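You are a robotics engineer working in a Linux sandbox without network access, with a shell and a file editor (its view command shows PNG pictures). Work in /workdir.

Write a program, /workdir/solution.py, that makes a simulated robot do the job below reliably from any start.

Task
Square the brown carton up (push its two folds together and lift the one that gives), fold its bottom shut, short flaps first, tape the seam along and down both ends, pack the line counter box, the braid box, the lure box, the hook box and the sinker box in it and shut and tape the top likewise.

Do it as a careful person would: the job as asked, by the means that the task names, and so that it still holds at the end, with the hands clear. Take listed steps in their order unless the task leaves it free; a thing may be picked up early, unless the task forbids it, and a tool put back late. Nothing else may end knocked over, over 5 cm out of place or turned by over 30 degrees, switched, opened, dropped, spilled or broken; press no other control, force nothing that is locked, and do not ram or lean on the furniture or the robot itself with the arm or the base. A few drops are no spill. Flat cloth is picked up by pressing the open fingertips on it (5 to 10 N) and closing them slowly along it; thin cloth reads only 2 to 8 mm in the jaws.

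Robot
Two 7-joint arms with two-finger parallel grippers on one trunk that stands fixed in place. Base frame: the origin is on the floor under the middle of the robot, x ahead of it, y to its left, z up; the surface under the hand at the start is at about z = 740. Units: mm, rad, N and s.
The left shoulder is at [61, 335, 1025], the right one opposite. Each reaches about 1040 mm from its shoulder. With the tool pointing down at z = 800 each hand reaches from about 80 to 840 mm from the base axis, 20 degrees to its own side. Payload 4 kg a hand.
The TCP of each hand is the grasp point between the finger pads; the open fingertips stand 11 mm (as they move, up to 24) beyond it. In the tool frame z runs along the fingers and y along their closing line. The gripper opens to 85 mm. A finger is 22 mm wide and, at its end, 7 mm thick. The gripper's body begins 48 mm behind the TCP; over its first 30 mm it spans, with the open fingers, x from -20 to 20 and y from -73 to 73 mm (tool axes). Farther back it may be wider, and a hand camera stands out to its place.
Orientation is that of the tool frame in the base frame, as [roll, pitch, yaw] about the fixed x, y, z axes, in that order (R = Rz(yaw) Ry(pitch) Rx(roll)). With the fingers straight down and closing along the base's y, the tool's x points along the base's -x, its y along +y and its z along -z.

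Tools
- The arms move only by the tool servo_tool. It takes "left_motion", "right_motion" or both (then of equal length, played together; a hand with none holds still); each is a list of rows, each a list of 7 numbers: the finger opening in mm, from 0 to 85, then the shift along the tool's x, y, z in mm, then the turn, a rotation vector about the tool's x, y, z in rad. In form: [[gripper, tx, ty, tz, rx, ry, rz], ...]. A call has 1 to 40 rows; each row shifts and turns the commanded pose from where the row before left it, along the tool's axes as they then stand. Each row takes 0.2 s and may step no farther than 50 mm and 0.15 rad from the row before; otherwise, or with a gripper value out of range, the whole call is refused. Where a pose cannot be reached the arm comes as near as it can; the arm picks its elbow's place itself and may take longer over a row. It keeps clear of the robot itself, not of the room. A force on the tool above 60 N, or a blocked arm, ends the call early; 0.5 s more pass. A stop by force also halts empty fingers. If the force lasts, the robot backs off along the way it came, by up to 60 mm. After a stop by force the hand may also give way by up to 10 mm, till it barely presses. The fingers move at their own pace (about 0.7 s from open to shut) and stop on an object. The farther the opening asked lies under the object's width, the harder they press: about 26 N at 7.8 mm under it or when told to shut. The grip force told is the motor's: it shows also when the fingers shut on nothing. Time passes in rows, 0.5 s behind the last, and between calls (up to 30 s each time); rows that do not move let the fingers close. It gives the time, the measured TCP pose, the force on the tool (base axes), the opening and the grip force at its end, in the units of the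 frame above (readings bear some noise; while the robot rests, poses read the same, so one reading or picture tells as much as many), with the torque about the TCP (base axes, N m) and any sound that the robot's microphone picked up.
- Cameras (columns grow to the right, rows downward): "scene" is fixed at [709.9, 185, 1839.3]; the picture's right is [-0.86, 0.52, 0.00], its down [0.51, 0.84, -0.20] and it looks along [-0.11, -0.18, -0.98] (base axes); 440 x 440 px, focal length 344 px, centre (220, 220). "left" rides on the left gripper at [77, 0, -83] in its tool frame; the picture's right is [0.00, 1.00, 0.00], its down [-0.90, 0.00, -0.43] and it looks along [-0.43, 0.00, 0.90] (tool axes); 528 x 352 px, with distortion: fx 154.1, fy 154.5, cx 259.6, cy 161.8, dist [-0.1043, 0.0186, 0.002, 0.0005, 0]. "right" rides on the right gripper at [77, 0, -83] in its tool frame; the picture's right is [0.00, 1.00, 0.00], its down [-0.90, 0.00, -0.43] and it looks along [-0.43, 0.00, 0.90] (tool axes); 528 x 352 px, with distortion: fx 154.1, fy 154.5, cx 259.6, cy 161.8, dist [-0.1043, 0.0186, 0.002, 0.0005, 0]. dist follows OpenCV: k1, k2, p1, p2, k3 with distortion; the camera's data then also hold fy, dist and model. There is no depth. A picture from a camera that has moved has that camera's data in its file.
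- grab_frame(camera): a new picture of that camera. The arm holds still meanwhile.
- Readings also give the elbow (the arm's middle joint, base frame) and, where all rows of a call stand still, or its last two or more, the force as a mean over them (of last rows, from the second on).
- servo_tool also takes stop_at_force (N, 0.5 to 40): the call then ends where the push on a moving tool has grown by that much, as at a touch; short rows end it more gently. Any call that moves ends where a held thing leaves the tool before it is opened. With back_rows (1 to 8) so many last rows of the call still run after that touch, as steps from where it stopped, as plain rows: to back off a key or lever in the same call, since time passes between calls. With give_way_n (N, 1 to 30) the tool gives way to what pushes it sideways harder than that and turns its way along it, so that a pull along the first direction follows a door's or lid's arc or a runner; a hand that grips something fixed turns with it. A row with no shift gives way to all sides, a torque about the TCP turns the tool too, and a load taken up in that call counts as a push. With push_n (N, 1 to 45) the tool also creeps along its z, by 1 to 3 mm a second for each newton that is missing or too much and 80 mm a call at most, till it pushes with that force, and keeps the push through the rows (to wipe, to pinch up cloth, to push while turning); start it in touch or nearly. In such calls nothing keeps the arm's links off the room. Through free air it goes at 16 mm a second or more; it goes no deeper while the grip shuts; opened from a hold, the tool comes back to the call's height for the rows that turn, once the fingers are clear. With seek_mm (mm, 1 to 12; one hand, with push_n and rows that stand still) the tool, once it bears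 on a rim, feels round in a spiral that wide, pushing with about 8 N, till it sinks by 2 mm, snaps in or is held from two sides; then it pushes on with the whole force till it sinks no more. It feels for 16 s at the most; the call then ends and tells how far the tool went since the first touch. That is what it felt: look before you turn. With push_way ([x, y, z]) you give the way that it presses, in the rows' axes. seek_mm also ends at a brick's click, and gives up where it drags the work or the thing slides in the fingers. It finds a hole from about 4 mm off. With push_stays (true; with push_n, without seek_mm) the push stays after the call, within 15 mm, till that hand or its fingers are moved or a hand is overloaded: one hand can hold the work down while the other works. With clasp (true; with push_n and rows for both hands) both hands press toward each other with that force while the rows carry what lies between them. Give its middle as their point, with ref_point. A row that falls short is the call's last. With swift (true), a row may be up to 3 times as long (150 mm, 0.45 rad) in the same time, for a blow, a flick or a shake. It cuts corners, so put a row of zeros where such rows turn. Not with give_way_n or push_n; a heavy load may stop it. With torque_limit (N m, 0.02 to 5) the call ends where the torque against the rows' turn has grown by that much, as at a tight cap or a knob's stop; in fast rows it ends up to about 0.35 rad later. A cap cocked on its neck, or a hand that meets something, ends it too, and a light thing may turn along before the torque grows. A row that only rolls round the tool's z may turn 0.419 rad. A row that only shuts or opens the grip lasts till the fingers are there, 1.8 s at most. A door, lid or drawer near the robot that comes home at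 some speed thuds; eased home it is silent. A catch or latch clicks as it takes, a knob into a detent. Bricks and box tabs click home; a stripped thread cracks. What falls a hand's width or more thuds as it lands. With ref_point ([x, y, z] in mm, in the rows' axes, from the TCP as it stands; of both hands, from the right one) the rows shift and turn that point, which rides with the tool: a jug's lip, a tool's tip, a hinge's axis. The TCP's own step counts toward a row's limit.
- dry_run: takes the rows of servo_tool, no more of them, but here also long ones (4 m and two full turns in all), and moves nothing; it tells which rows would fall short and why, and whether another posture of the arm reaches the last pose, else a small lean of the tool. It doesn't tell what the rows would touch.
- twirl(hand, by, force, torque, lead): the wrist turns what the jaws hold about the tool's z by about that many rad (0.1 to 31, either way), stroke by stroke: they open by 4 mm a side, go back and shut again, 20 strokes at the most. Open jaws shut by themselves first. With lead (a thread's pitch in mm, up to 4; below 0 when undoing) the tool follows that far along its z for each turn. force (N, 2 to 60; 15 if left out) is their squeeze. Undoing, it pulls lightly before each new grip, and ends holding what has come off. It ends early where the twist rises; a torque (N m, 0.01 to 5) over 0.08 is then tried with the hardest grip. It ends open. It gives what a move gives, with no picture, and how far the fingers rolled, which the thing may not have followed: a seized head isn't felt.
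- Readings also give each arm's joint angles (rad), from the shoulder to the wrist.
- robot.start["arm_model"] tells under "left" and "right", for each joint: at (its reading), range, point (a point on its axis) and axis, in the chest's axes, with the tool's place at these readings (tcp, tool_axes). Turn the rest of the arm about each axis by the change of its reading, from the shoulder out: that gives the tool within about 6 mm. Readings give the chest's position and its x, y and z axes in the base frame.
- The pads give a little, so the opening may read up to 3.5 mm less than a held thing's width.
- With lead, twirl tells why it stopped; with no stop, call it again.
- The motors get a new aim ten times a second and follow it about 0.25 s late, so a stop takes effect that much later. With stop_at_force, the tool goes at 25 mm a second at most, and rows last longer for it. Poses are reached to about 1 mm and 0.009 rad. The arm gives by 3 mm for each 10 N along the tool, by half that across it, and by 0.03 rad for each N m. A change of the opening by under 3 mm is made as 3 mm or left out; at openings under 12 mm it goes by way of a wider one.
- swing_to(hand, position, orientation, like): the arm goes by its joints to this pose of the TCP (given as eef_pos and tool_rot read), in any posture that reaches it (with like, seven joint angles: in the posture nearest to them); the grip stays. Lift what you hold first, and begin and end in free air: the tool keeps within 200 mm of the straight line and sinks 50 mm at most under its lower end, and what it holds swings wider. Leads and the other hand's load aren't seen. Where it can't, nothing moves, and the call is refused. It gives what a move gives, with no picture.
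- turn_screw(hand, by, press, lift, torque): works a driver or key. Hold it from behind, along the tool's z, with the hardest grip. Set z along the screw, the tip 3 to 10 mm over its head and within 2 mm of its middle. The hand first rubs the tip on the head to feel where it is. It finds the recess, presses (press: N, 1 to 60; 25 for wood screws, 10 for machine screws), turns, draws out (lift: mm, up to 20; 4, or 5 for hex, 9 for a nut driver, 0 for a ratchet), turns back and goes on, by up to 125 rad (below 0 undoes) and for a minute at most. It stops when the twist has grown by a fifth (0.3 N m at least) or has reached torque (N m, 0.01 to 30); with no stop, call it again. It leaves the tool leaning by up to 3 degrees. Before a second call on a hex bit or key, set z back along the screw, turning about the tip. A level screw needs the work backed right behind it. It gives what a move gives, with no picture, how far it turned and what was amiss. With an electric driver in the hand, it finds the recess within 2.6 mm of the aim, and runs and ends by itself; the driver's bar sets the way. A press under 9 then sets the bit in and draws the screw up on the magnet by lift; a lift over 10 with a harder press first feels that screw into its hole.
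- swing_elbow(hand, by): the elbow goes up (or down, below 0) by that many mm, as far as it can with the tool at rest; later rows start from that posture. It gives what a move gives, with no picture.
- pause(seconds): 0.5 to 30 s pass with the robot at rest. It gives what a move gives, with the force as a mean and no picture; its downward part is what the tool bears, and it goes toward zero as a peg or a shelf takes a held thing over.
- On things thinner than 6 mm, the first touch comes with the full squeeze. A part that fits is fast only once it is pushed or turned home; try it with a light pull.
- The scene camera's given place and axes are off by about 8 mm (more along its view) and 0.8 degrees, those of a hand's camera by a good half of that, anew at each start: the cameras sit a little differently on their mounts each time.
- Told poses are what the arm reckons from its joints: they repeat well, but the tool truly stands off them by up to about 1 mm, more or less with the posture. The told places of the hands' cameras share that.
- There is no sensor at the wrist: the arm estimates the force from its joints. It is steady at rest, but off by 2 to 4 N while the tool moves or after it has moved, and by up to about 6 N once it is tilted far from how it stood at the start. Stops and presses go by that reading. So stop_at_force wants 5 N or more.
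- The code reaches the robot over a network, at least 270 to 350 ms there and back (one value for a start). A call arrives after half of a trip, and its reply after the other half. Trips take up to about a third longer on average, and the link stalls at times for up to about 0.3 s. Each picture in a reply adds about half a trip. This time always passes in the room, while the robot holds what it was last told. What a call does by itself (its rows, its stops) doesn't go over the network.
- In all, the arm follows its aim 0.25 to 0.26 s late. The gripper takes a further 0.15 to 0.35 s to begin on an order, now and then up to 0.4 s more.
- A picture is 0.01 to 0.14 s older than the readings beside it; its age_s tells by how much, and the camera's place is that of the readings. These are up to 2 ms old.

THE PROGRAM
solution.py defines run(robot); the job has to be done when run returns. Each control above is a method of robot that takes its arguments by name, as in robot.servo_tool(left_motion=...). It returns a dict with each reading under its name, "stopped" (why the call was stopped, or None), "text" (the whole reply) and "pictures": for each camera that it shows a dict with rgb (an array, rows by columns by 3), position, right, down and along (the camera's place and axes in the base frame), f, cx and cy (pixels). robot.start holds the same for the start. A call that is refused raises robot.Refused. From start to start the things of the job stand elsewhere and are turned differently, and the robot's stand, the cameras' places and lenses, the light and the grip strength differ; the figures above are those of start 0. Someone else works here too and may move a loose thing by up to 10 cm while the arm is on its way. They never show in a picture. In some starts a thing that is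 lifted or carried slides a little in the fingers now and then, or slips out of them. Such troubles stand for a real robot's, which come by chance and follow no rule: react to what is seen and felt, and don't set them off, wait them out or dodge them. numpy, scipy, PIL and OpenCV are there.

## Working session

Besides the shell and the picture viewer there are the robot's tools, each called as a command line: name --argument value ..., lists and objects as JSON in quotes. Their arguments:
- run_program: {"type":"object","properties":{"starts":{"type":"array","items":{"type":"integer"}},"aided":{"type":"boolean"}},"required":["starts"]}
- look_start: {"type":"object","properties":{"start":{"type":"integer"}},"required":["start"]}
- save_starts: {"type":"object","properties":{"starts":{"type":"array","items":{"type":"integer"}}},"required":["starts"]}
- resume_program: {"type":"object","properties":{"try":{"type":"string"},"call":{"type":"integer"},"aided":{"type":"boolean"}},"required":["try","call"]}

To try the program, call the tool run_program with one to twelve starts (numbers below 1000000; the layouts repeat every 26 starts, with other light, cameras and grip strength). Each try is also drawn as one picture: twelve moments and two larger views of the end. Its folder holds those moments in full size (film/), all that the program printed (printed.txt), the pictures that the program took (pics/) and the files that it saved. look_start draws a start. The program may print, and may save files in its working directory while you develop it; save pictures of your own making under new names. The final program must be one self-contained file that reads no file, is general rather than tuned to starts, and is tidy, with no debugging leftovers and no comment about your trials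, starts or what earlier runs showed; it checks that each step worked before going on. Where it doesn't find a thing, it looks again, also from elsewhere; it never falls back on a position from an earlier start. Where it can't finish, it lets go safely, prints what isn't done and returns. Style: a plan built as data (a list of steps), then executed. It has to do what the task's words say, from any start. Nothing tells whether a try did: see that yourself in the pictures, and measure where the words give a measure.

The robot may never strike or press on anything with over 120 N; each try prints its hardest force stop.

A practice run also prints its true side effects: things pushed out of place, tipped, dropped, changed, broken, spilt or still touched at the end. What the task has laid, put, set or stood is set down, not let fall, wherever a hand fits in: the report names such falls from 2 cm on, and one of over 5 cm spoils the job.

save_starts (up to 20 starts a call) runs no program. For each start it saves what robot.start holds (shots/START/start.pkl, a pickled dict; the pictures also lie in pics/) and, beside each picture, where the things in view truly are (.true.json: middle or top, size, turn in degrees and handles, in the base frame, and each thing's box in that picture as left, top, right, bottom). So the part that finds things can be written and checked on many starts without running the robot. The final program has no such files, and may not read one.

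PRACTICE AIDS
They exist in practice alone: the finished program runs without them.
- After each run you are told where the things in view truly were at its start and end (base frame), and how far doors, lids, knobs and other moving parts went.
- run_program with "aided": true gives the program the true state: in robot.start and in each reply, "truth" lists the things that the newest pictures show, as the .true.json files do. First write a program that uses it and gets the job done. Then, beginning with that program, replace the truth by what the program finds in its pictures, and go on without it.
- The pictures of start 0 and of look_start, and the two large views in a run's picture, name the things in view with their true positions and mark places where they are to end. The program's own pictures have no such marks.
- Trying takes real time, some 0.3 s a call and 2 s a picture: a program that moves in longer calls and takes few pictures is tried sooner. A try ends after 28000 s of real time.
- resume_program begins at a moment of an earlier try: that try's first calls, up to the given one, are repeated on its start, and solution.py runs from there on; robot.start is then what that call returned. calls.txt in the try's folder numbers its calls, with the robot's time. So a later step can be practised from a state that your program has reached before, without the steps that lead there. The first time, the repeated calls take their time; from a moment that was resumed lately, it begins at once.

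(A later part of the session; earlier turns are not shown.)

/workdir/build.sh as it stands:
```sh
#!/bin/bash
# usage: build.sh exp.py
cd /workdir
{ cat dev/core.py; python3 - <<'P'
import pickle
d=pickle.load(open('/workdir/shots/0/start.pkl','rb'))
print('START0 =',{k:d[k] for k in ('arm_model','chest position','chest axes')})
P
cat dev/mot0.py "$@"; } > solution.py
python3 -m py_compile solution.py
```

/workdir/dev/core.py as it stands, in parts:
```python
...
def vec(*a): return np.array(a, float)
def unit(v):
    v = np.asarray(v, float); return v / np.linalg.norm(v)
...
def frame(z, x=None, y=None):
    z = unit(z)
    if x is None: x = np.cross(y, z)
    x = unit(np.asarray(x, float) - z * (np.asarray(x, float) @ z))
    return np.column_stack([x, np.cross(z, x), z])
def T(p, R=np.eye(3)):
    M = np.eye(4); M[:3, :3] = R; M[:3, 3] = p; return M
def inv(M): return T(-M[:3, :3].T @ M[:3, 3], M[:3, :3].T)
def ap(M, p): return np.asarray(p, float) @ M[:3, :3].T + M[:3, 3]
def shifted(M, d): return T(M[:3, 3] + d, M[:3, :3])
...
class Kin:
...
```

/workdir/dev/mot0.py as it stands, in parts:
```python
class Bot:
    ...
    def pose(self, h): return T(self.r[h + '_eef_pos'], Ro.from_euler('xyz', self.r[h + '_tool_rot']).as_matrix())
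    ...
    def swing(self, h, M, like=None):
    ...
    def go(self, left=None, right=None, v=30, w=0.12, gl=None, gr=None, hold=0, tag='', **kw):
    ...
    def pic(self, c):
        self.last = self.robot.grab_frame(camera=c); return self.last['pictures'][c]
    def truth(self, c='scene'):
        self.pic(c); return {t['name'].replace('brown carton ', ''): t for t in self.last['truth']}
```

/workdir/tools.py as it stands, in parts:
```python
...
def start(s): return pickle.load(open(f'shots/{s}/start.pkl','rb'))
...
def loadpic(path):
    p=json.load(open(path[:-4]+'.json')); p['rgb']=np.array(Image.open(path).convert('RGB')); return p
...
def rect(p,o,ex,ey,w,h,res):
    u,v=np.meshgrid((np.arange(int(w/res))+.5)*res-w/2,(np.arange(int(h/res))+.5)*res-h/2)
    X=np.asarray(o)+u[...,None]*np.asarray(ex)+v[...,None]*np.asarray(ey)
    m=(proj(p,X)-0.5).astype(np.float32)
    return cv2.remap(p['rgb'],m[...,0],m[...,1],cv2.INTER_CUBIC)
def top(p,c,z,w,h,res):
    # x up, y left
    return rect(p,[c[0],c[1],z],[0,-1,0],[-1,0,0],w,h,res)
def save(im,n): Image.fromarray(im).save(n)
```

```bash
cd /workdir; cat > mont.py <<'E'
import sys,glob,numpy as np,cv2
from PIL import Image
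# mont.py out cols scale files...
out,cols,sc=sys.argv[1],int(sys.argv[2]),float(sys.argv[3]); ims=[]
for f in sys.argv[4:]:
    im=np.array(Image.open(f).convert('RGB')); im=cv2.resize(im,None,fx=sc,fy=sc,interpolation=cv2.INTER_CUBIC if sc>1 else cv2.INTER_AREA)
    cv2.putText(im,f.split('/')[-1][:-4],(4,16),0,0.5,(255,255,0),1); ims.append(im)
H=max(i.shape[0] for i in ims);W=max(i.shape[1] for i in ims)
ims=[np.pad(i,((0,H-i.shape[0]),(0,W-i.shape[1]),(0,0))) for i in ims]
while len(ims)%cols: ims.append(ims[0]*0)
Image.fromarray(np.vstack([np.hstack(ims[i:i+cols]) for i in range(0,len(ims),cols)])).save(out)
E
ls runs/005_start4/pics; python3 mont.py v/a.png 2 1.7 $(ls runs/005_start4/pics/*left.png | tail -4)
```

```text
000_left.json
000_left.png
000_right.json
000_right.png
000_scene.json
000_scene.png
004_left.json
004_left.png
007_left.json
007_left.png
009_left.json
009_left.png
012_left.json
012_left.png
```

View /workdir/v/a.png

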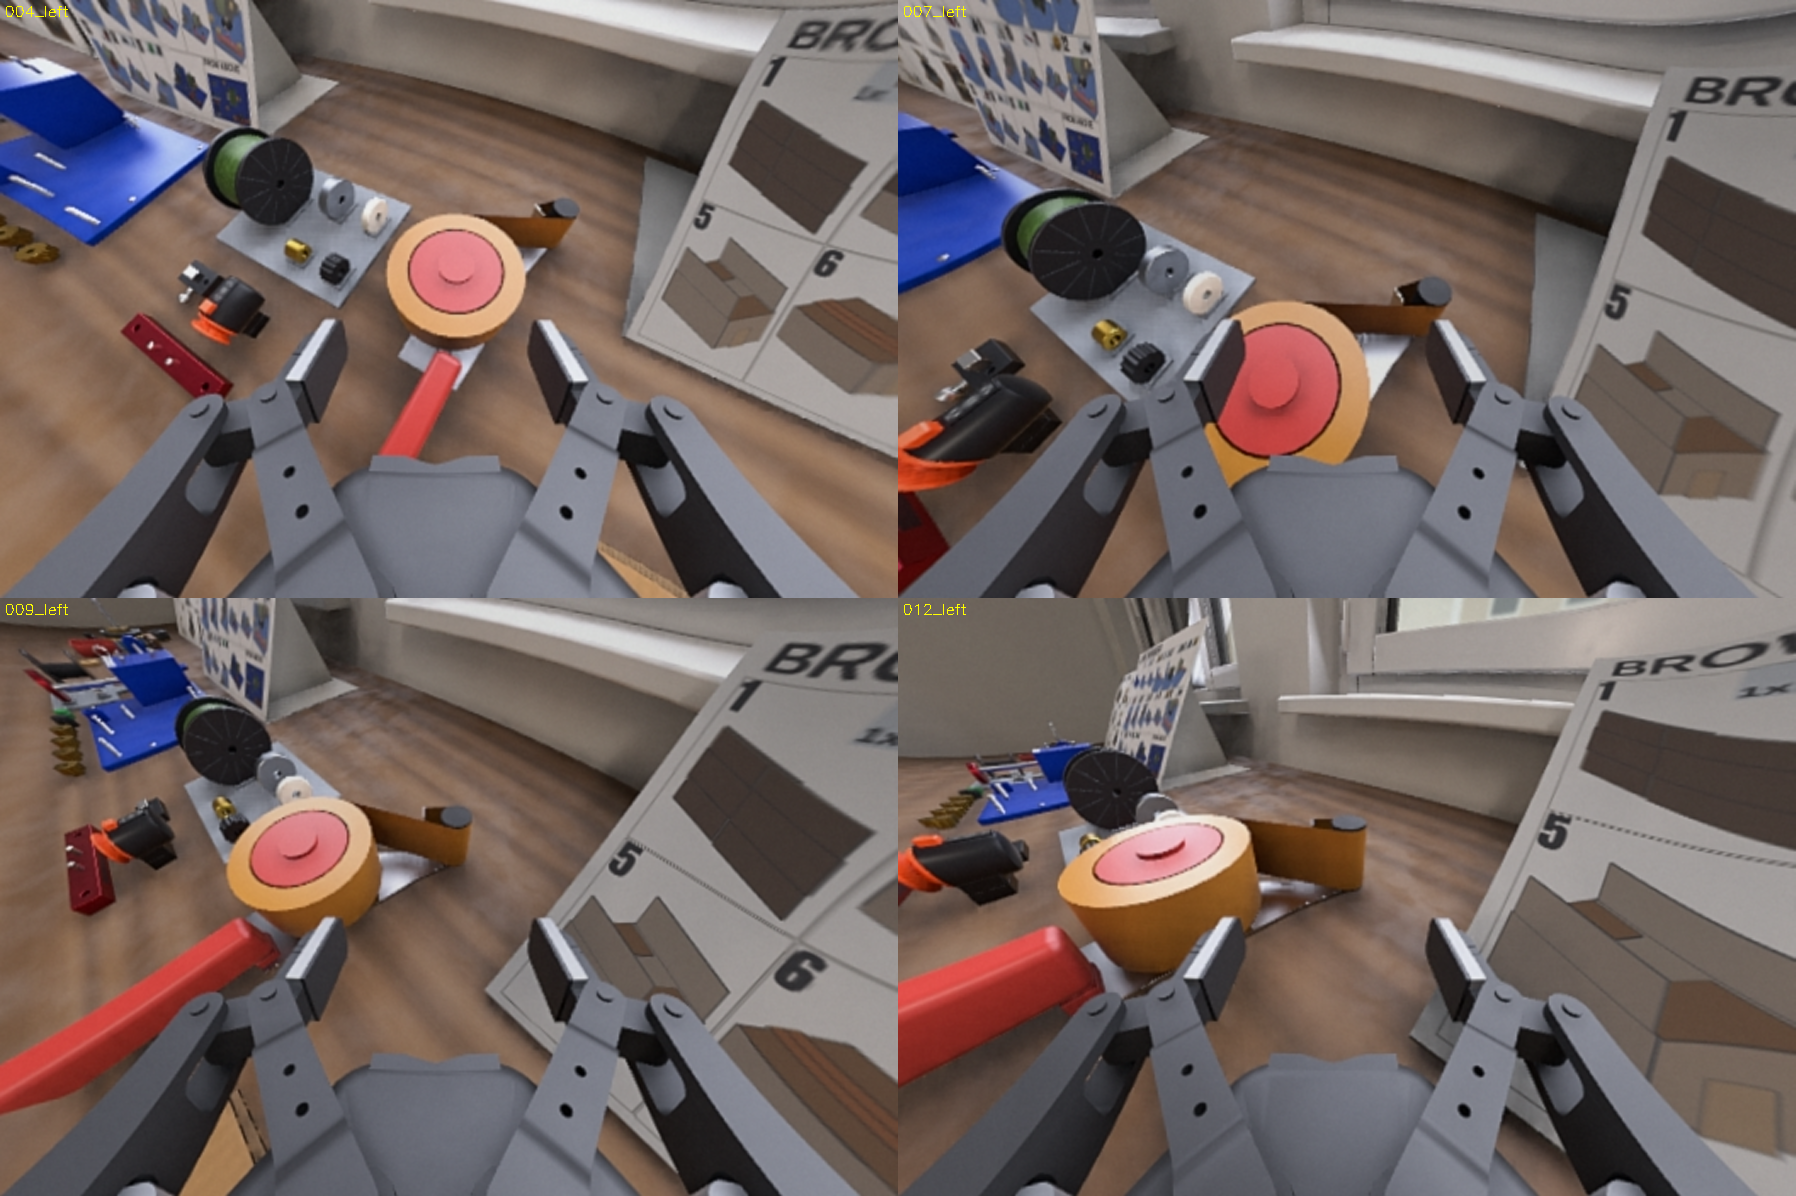

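```bash
cd /workdir; python3 -c "
from tools import *
g=np.array([937,182,769.]); a=np.radians(-47); u=np.array([np.cos(a),np.sin(a),0]); n=np.cross([0,0,1],u)
rows=[]
for f in ('004','007','009'):
    p=loadpic(f'runs/005_start4/pics/{f}_left.png'); r=[]
    for z in (793,743):
        im=rect(p,[g[0],g[1],z],u,-n,360,200,0.4)
        for k in range(-150,151,50):
            cv2.line(im,(int(450+k/.4),0),(int(450+k/.4),500),(0,255,255),1); cv2.line(im,(0,int(250+k/.4)),(900,int(250+k/.4)),(0,255,255),1)
        r.append(im)
    rows.append(np.hstack(r))
save(np.vstack(rows),'v/a.png')
"
```

```text
(no output)
```

View /workdir/v/a.png

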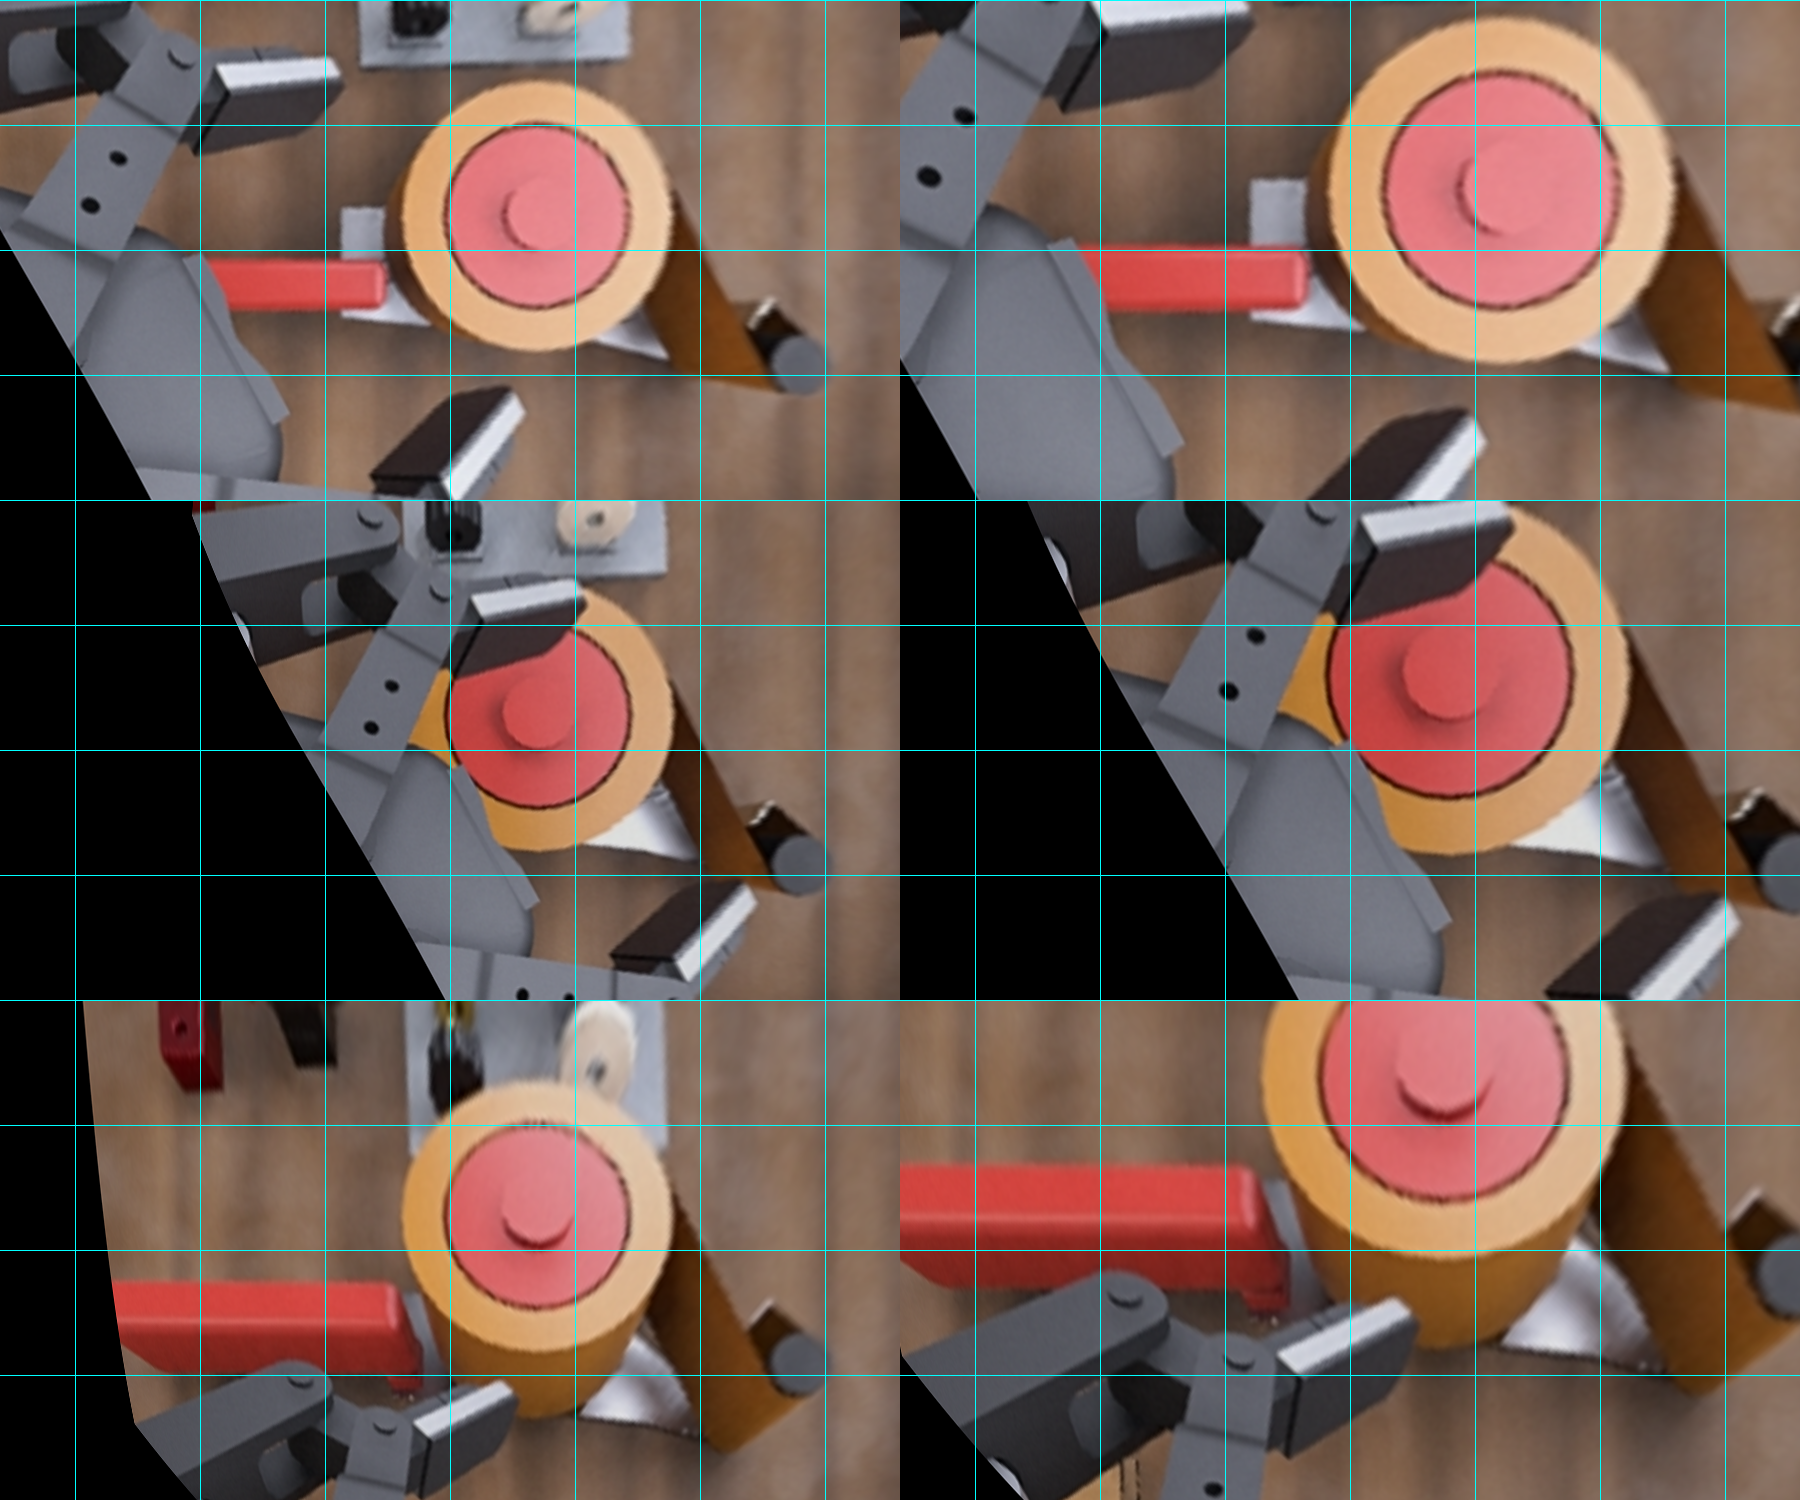

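```bash
cd /workdir
cat > g1.py <<'E'
from tools import *
import solution as S
k=S.Kin(S.START0,'left')
G={}
for s in range(26):
    p=start(s)['pictures']['scene']; Tt=truth(s)
    im=top(p,(1000,150),788,600,600,1.5).astype(float)
    r,g,b=im.transpose(2,0,1)
    m=((r>1.9*g)&(r>70)&(g<1.25*b+5)).astype(np.uint8)
    m=cv2.morphologyEx(m,cv2.MORPH_OPEN,np.ones((5,5)))
    n,l,st,c=cv2.connectedComponentsWithStats(m)
    best=None
    for i in range(1,n):
        yy,xx=np.nonzero(l==i); P=np.c_[1300-(yy+.5)*1.5,450-(xx+.5)*1.5]
        (cx,cy),(w,h),a=cv2.minAreaRect(P.astype(np.float32))
        if w<h: w,h,a=h,w,a+90
        if 105<w<145 and 18<h<45 and cy<330 and (best is None or r[l==i].mean()>best[0]): best=(r[l==i].mean(),cx,cy,(a+90)%180-90,w,h)
    if best is None: print(s,None); continue
    _,cx,cy,a,w,h=best
    u=np.array([np.cos(np.radians(a)),np.sin(np.radians(a)),0]); out=[]
    for du in (-50,0,45):
        c=np.array([cx,cy,769])+du*u; ok=[]
        for phi in range(0,91,5):
            z=u*np.sin(np.radians(phi))-S.Z*np.cos(np.radians(phi))
            if np.linalg.norm(c-309.5*z-[60,332,1025])<725: ok.append(phi)
        out.append((min(ok),max(ok)) if ok else None)
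    ins=Tt['brown carton inside']; yaw=ins['yaw']+180; ex=np.array([np.cos(np.radians(yaw)),np.sin(np.radians(yaw))]); ey=np.array([-ex[1],ex[0]])
    cc=np.array(ins['top'][:2])-75*ex-44*ey
    print(s,np.round([cx,cy,a,w,h]),'dist',round(np.hypot(cx-60,cy-332)),out,'carton',cc.round(),yaw)
E
python3 g1.py
```

```text
0 [969. 199. -58. 131.  30.] dist 918 [None, None, None] carton [687. 191.] 29.0
1 [938. 126. -36. 131.  30.] dist 902 [(30, 90), (40, 90), (55, 90)] carton [634.  85.] 31.0
2 [980. 140. -58. 132.  30.] dist 940 [None, None, None] carton [627.  29.] 15.0
3 [907. 224. -50. 135.  33.] dist 853 [(30, 90), (40, 90), (55, 85)] carton [513. 180.] 45.0
4 [856. 207. -49. 134.  33.] dist 805 [(15, 90), (25, 90), (35, 90)] carton [597. 146.] 45.0
5 [895. 192. -52. 127.  23.] dist 847 [(30, 90), (40, 90), (50, 90)] carton [613. 173.] 63.0
6 [946. 270. -56. 134.  30.] dist 888 [None, None, None] carton [621. 273.] 40.0
7 [922. 165. -48. 125.  28.] dist 878 [(35, 90), (45, 90), (60, 85)] carton [668.  75.] 45.0
8 None
9 [885. 211. -52. 136.  38.] dist 833 [(25, 90), (35, 90), (45, 90)] carton [546. 162.] 39.0
10 [919. 230. -47. 126.  27.] dist 865 [(30, 90), (45, 90), (55, 85)] carton [668. 146.] 45.0
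11 [1047.   56.  -38.  128.   31.] dist 1025 [None, None, None] carton [680.  88.] 40.0
12 [917. 182. -46. 133.  31.] dist 870 [(30, 90), (40, 90), (55, 90)] carton [665.  28.] 30.0
13 [993.  58. -50. 130.  26.] dist 972 [None, None, None] carton [639.  41.] 61.0
14 [930. 178. -47. 130.  29.] dist 883 [(35, 90), (45, 90), (65, 80)] carton [644. 121.] 43.0
15 [930. 168. -47. 129.  27.] dist 886 [(35, 90), (45, 90), (65, 80)] carton [668.  75.] 45.0
16 [1023.   51.  -52.  128.   29.] dist 1003 [None, None, None] carton [652. 127.] 48.0
17 [977. 202. -61. 133.  30.] dist 926 [None, None, None] carton [633. 159.] 64.0
18 [941. 221. -52. 126.  26.] dist 888 [(45, 85), None, None] carton [658. 191.] 51.0
19 [932. 149. -47. 125.  25.] dist 891 [(35, 90), (45, 90), (65, 80)] carton [668.  75.] 45.0
20 [883. 128. -43. 133.  29.] dist 847 [(20, 90), (30, 90), (40, 90)] carton [619.  91.] 52.0
21 [1054.  143.  -56.  129.   27.] dist 1011 [None, None, None] carton [701. 141.] 56.0
22 None
23 [870. 207. -62. 125.  28.] dist 819 [(30, 90), (40, 85), (50, 80)] carton [548. 171.] 54.0
24 [975.  15. -41. 133.  37.] dist 968 [(50, 90), (70, 80), None] carton [645.  24.] 36.0
25 [988. 203. -55. 122.  25.] dist 937 [None, None, None] carton [708. 209.] 51.0
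```

```bash
cd /workdir; cat > dev/e2.py <<'E'
def run(robot):
    b=Bot(robot)
    g=vec(937,182,769); a=np.radians(-47); u=vec(np.cos(a),np.sin(a),0); n=np.cross(Z,u)
    G=T(g,np.column_stack([u,n,Z]))
    phi=np.radians(45)
    H=T((-55,-16,-1),frame((np.sin(phi),0,-np.cos(phi)),x=Z))  # tool in gun frame
    M=G@H
    b.swing('left',shifted(M@T((0,0,-100)),(0,0,60)))
    b.go(left=M@T((0,0,-60)),gl=60); b.pic('left')
    b.go(left=M,v=15,tag='at',hold=2); b.pic('left')
    b.go(gl=0,hold=5,tag='shut'); print(b.r['text'])
    b.go(left=shifted(M,(-30,0,100)),v=15,tag='lift',hold=3); b.pic('left'); print(b.r['left_moment'])
    print([t for t in b.last['truth'] if 'tape' in t['name']])
    def work(p,d,th):
        d=unit(d); th=np.radians(th); uu=-d*np.cos(th)-Z*np.sin(th); nn=-d*np.sin(th)+Z*np.cos(th)
        return T(p,np.column_stack([uu,nn,np.cross(uu,nn)]))@T((-140,45.5,0))@H
    b.go(left=shifted(M,(-150,50,220)),tag='up')
    b.go(left=work((720,40,900),(-1,1,0),30),tag='work',hold=3); b.pic('left'); print(b.r['left_moment'])
    print([t for t in b.last['truth'] if 'tape' in t['name']])
    b.swing('right',T((600,-120,930),frame((1,1,-0.5),x=Z)))
    b.go(right=T((640,-50,900),frame((1,1,-0.3),x=Z)),hold=2); b.pic('right')
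    b.go(right=T((670,-30,870),frame((0.8,1,0.1),x=Z)),hold=2); b.pic('right')
    b.go(right=T((720,-70,900),frame((0.4,1,-0.1),x=Z)),hold=2); b.pic('right')
    b.pic('scene')
E
./build.sh dev/e2.py
```

```text
(no output)
```

run_program --starts '[4]' --aided true

```text
start 4: the program ran to its end; ended at 41 s after 19 calls; force stops 0; side effects: pc gun is still touched; picture: runs/006_start4/film.png
truly, at the start (base frame, mm): line counter box middle [513.0, -251.0, 760.0], turned 64.0 degrees; brown carton inside top [619.0, 230.0, 818.0], turned -135.0 degrees; braid box middle [497.0, -80.0, 758.0], turned -42.0 degrees; lure box middle [428.0, -128.0, 754.0], turned 106.0 degrees; hook box middle [606.0, -115.0, 752.0], turned -115.0 degrees; sinker box middle [336.0, 93.0, 754.0], turned 129.0 degrees; brown carton left bottom flap middle [615.0, 283.0, 748.0], turned to 0.0 degrees (shut 90.0, open 0.0); brown carton front bottom flap middle [588.0, 261.0, 742.0], turned to 0.0 degrees (shut 90.0, open 0.0); brown carton back bottom flap middle [482.0, 155.0, 751.0], turned to 0.0 degrees (shut 90.0, open 0.0); brown carton left wall middle [675.0, 223.0, 748.0], turned to 2.0 degrees (shut 90.0, open 0.0); brown carton back wall middle [545.0, 92.0, 751.0], turned to 178.0 degrees (shut 90.0, open 0.0); brown carton left top flap middle [735.0, 163.0, 748.0], turned to 0.0 degrees (shut 90.0, open 0.0); brown carton front top flap middle [713.0, 135.0, 742.0], turned to 0.0 degrees (shut 90.0, open 0.0); brown carton back top flap middle [607.0, 29.0, 751.0], turned to 0.0 degrees (shut 90.0, open 0.0)
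truly, at the end (base frame, mm): line counter box middle [513.0, -251.0, 760.0], turned 64.0 degrees; brown carton inside top [619.0, 230.0, 818.0], turned -135.0 degrees; braid box middle [497.0, -80.0, 758.0], turned -42.0 degrees; lure box middle [428.0, -128.0, 754.0], turned 106.0 degrees; hook box middle [606.0, -115.0, 752.0], turned -115.0 degrees; sinker box middle [336.0, 93.0, 754.0], turned 129.0 degrees; red tape gun middle [651.0, 109.0, 1011.0], turned -45.0 degrees; brown carton back top flap middle [607.0, 29.0, 751.0], turned to 0.0 degrees (shut 90.0, open 0.0); carton leaflet middle [834.0, -226.0, 825.0], turned -135.0 degrees; brown carton front top flap middle [713.0, 135.0, 742.0], turned to 0.0 degrees (shut 90.0, open 0.0); brown carton left top flap middle [735.0, 163.0, 748.0], turned to 0.0 degrees (shut 90.0, open 0.0); brown carton back wall middle [545.0, 92.0, 751.0], turned to 178.0 degrees (shut 90.0, open 0.0); brown carton left wall middle [675.0, 223.0, 748.0], turned to 2.0 degrees (shut 90.0, open 0.0); brown carton back bottom flap middle [482.0, 155.0, 751.0], turned to 0.0 degrees (shut 90.0, open 0.0); brown carton front bottom flap middle [588.0, 261.0, 742.0], turned to 0.0 degrees (shut 90.0, open 0.0); brown carton left bottom flap middle [615.0, 283.0, 748.0], turned to 0.0 degrees (shut 90.0, open 0.0)
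truly, parts that move: brown carton left bottom flap turns from 90 (shut) to 0 (open) degrees: 0 at the start, 0 to 0 on the way, 0 at the end; brown carton front bottom flap turns from 90 (shut) to 0 (open) degrees: 0 at the start, 0 to 0 on the way, 0 at the end; brown carton back bottom flap turns from 90 (shut) to 0 (open) degrees: 0 at the start, 0 to 0 on the way, 0 at the end; brown carton left wall turns from 90 (shut) to 0 (open) degrees: 2 at the start, 2 to 2 on the way, 2 at the end; brown carton back wall turns from 90 (shut) to 0 (open) degrees: 178 at the start, 178 to 178 on the way, 178 at the end; brown carton left top flap turns from 90 (shut) to 0 (open) degrees: 0 at the start, 0 to 0 on the way, 0 at the end; brown carton front top flap turns from 90 (shut) to 0 (open) degrees: 0 at the start, 0 to 0 on the way, 0 at the end; brown carton back top flap turns from 90 (shut) to 0 (open) degrees: 0 at the start, 0 to 0 on the way, 0 at the end
swing left [-0.14  1.    0.02  1.02 -0.92  0.85  1.5 ] [-0.14  1.    0.03  1.02 -0.92  0.85  1.5 ] (np.float64(0.3060535464701972), np.float64(0.0034258775065464453))
at t 10.3   l: p [888. 211. 768.] e [-0.2 -0.  -0.1] F [ 1.5 -0.3  2.4] g 60.5 
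shut t 13.7   l: p [888. 211. 768.] e [-0.3 -0.   0.2] F [0.2 1.1 3.7] g 22.4 
time_s: 13.7
left_eef_pos: [887.5, 211.3, 768.2]
left_tool_rot: [3.14, -0.78, -0.819]
left_force: [0.2, 1.1, 3.7]
left_mean force: [1.66, -0.4, 2.62]
left_moment: [-0.06, -0.01, -0.26]
left_grip_width: 22.4
left_gripper_force: 28.6
left_joint angles: [-0.061, 1.295, 0.0, 0.778, -0.925, 0.747, 1.485]
left_elbow: [464.2, 359.9, 1138.9]
right_eef_pos: [442.3, -126.8, 1065.3]
right_tool_rot: [3.141, 0.0, 3.142]
right_force: [-0.7, -1.0, -0.4]
right_mean force: [-0.87, -0.96, -0.32]
right_moment: [0.13, -0.13, -0.01]
right_grip_width: 85.1
right_gripper_force: 0.0
right_joint angles: [0.016, 0.374, -0.695, 1.424, 0.239, 1.428, 2.431]
right_elbow: [210.0, -335.0, 1417.9]
left joints allow a turn about the tool's z of: [2.269, -4.538]
chest position: [0.1, -0.1, 1024.7]
chest axes: [[1.0, 0.0, 0.0], [0.0, 1.0, 0.0], [0.0, 0.0, 1.0]]
lift t 16.5   l: p [857. 212. 868.] e [-0.6  1.  -0.5] F [ 1.4  0.1 -2.3] g 22.4 
[0.37, 0.61, -0.15]
[{'name': 'red tape gun', 'centre': [907.0, 183.0, 868.0], 'size': [307.0, 125.0, 58.0], 'yaw': -47.0, 'tilt': 0, 'foot_top_z': [839.0, 897.0], 'handles': [[830.0, 240.0, 868.0]]}]
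up t 19.8   l: p [738. 262. 988.] e [0.6 0.3 0.2] F [ 1.1  0.7 -2. ] g 22.4 
work t 24.1   l: p [ 613.  150. 1024.] e [1.  0.2 0.8] F [-0.2  0.1 -1.1] g 22.4 
[0.13, 0.45, -0.11]
[{'name': 'red tape gun', 'centre': [651.0, 109.0, 1011.0], 'size': [307.0, 125.0, 58.0], 'yaw': -45.0, 'tilt': 90, 'foot_top_z': [880.0, 1142.0], 'handles': [[588.0, 173.0, 1043.0]]}]
swing right [-0.12  0.73 -0.17  2.24  0.81 -1.02 -0.06] [-0.14  0.73 -0.19  2.23  0.81 -1.01 -0.05] (np.float64(0.7071067811865315), np.float64(0.0031239034876534605))
```

```bash
cd /workdir; ls runs/006_start4/pics/*png; python3 mont.py v/a.png 2 1.6 $(ls runs/006_start4/pics/*left.png | tail -2) $(ls runs/006_start4/pics/*right.png | tail -3) $(ls runs/006_start4/pics/*scene.png | tail -1)
```

```text
runs/006_start4/pics/000_left.png
runs/006_start4/pics/000_right.png
runs/006_start4/pics/000_scene.png
runs/006_start4/pics/004_left.png
runs/006_start4/pics/006_left.png
runs/006_start4/pics/010_left.png
runs/006_start4/pics/014_left.png
runs/006_start4/pics/018_right.png
runs/006_start4/pics/020_right.png
runs/006_start4/pics/023_right.png
runs/006_start4/pics/024_scene.png
```

View /workdir/v/a.png

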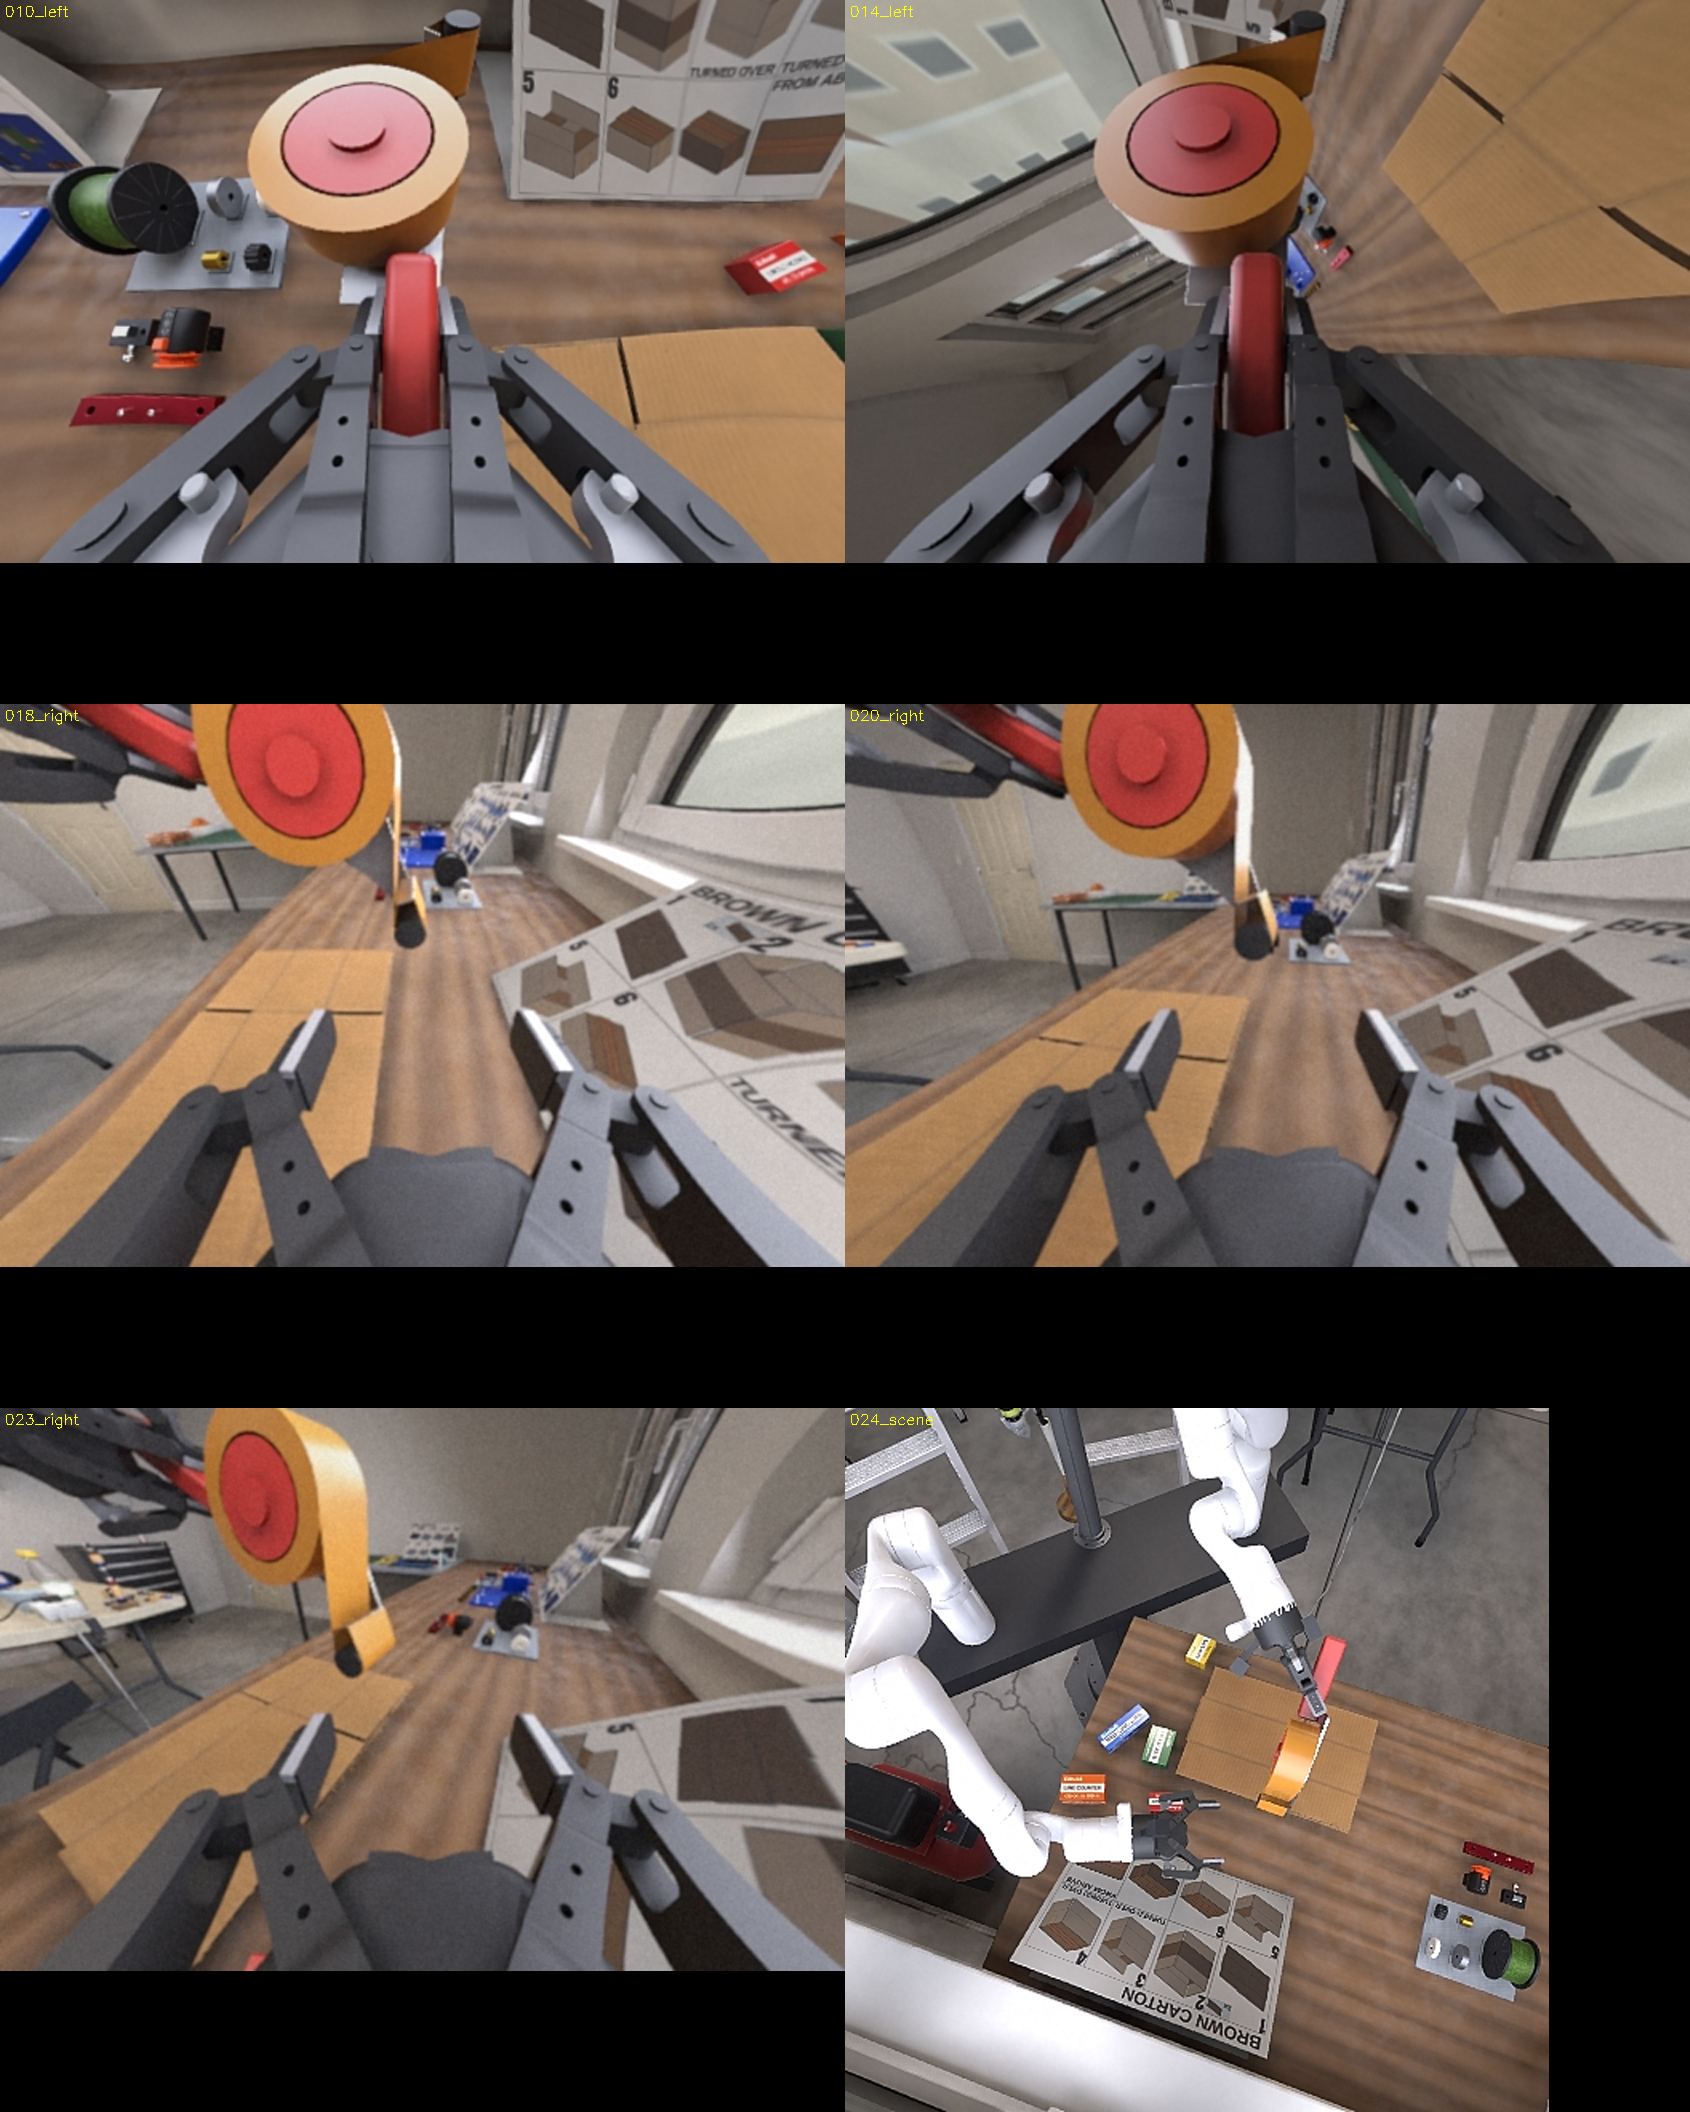

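```bash
cd /workdir; python3 -c "
from tools import *
ims=[]
for f,(x,y) in (('018',(255,125)),('020',(255,130)),('023',(225,130))):
    p=loadpic(f'runs/006_start4/pics/{f}_right.png')
    ims.append(cv2.resize(p['rgb'][y-45:y+45,x-32:x+32],None,fx=7,fy=7,interpolation=cv2.INTER_CUBIC))
save(np.hstack(ims),'v/a.png')
"
```

```text
(no output)
```

View /workdir/v/a.png

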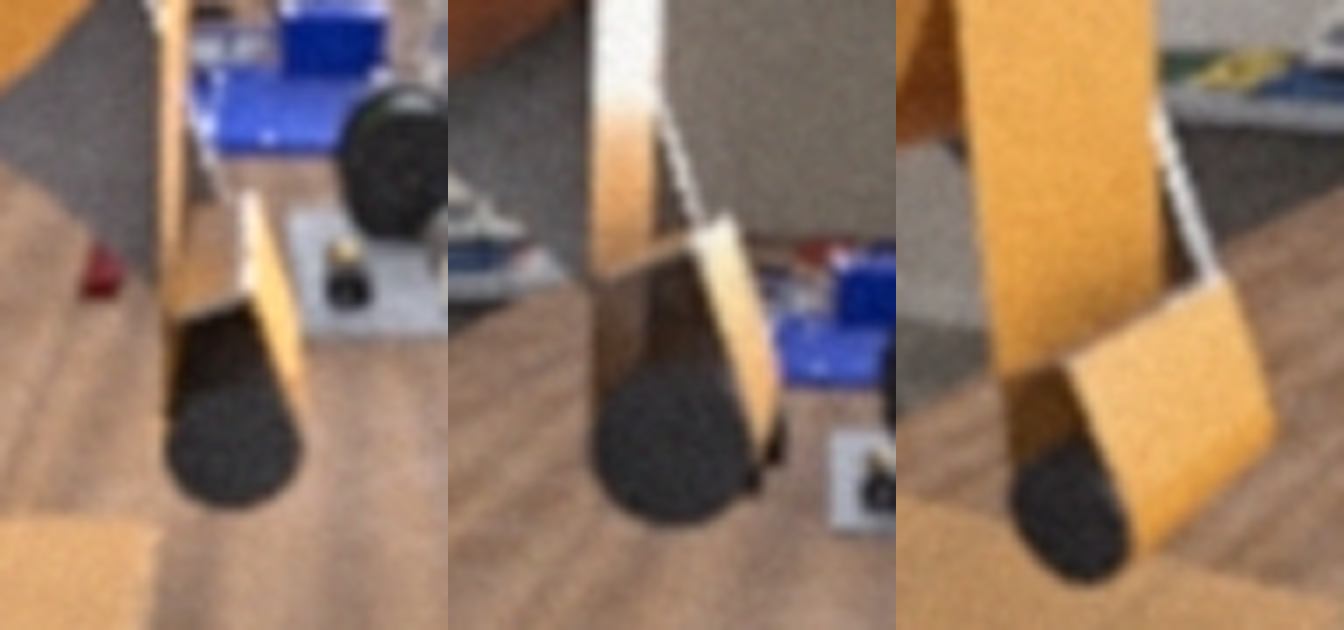

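```bash
cd /workdir
cat > dev/e3.py <<'E'
def run(robot):
    b=Bot(robot)
    g=vec(937,182,769); a=np.radians(-47); u=vec(np.cos(a),np.sin(a),0); n=np.cross(Z,u)
    G=T(g,np.column_stack([u,n,Z]))
    phi=np.radians(45)
    H=T((-55,-16,-1),frame((np.sin(phi),0,-np.cos(phi)),x=Z))  # tool in gun frame
    M=G@H
    b.swing('left',shifted(M@T((0,0,-100)),(0,0,60)))
    b.go(left=M@T((0,0,-60)),gl=60)
    b.go(left=M,v=15,hold=2)
    b.go(gl=0,hold=5,tag='shut')
    b.go(left=shifted(M,(-30,0,100)),v=15,tag='lift')
    def work(p,d,th):
        d=unit(d); th=np.radians(th); uu=-d*np.cos(th)-Z*np.sin(th); nn=-d*np.sin(th)+Z*np.cos(th)
        return T(p,np.column_stack([uu,nn,np.cross(uu,nn)]))@T((-140,45.5,0))@H
    b.go(left=shifted(M,(-150,50,220)),tag='up')
    d=unit((-1,1,0)); p=vec(660,70,790)
    b.go(left=work(p,d,45),tag='work',hold=3)
    b.swing('right',T((500,-60,880),frame((1,1,-0.7),x=Z)))
    def rep(s):
        print(s,'roller',ap(b.pose('left')@inv(H),(140,-45.5,0)).round(1),'F',b.r.get('left_mean force'),'M',b.r['left_moment'],'g',b.r['left_grip_width'],[l for l in b.r['text'].split('\n') if not l.startswith(('left','right','chest','time'))])
    rep('free')
    for z in (770,766,764,762,760,758):
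        p[2]=z; b.go(left=work(p,d,45),v=8,hold=3); rep(z)
    b.pic('right')
    for k in range(6):
        p+=20*d; b.go(left=work(p,d,45),v=8,hold=3); rep('drag')
    b.pic('right'); b.pic('scene')
    for k in range(3):
        p+=20*Z+10*d; b.go(left=work(p,d,45),v=8,hold=3); rep('up')
    b.pic('right'); b.pic('left')
E
./build.sh dev/e3.py
```

```text
(no output)
```

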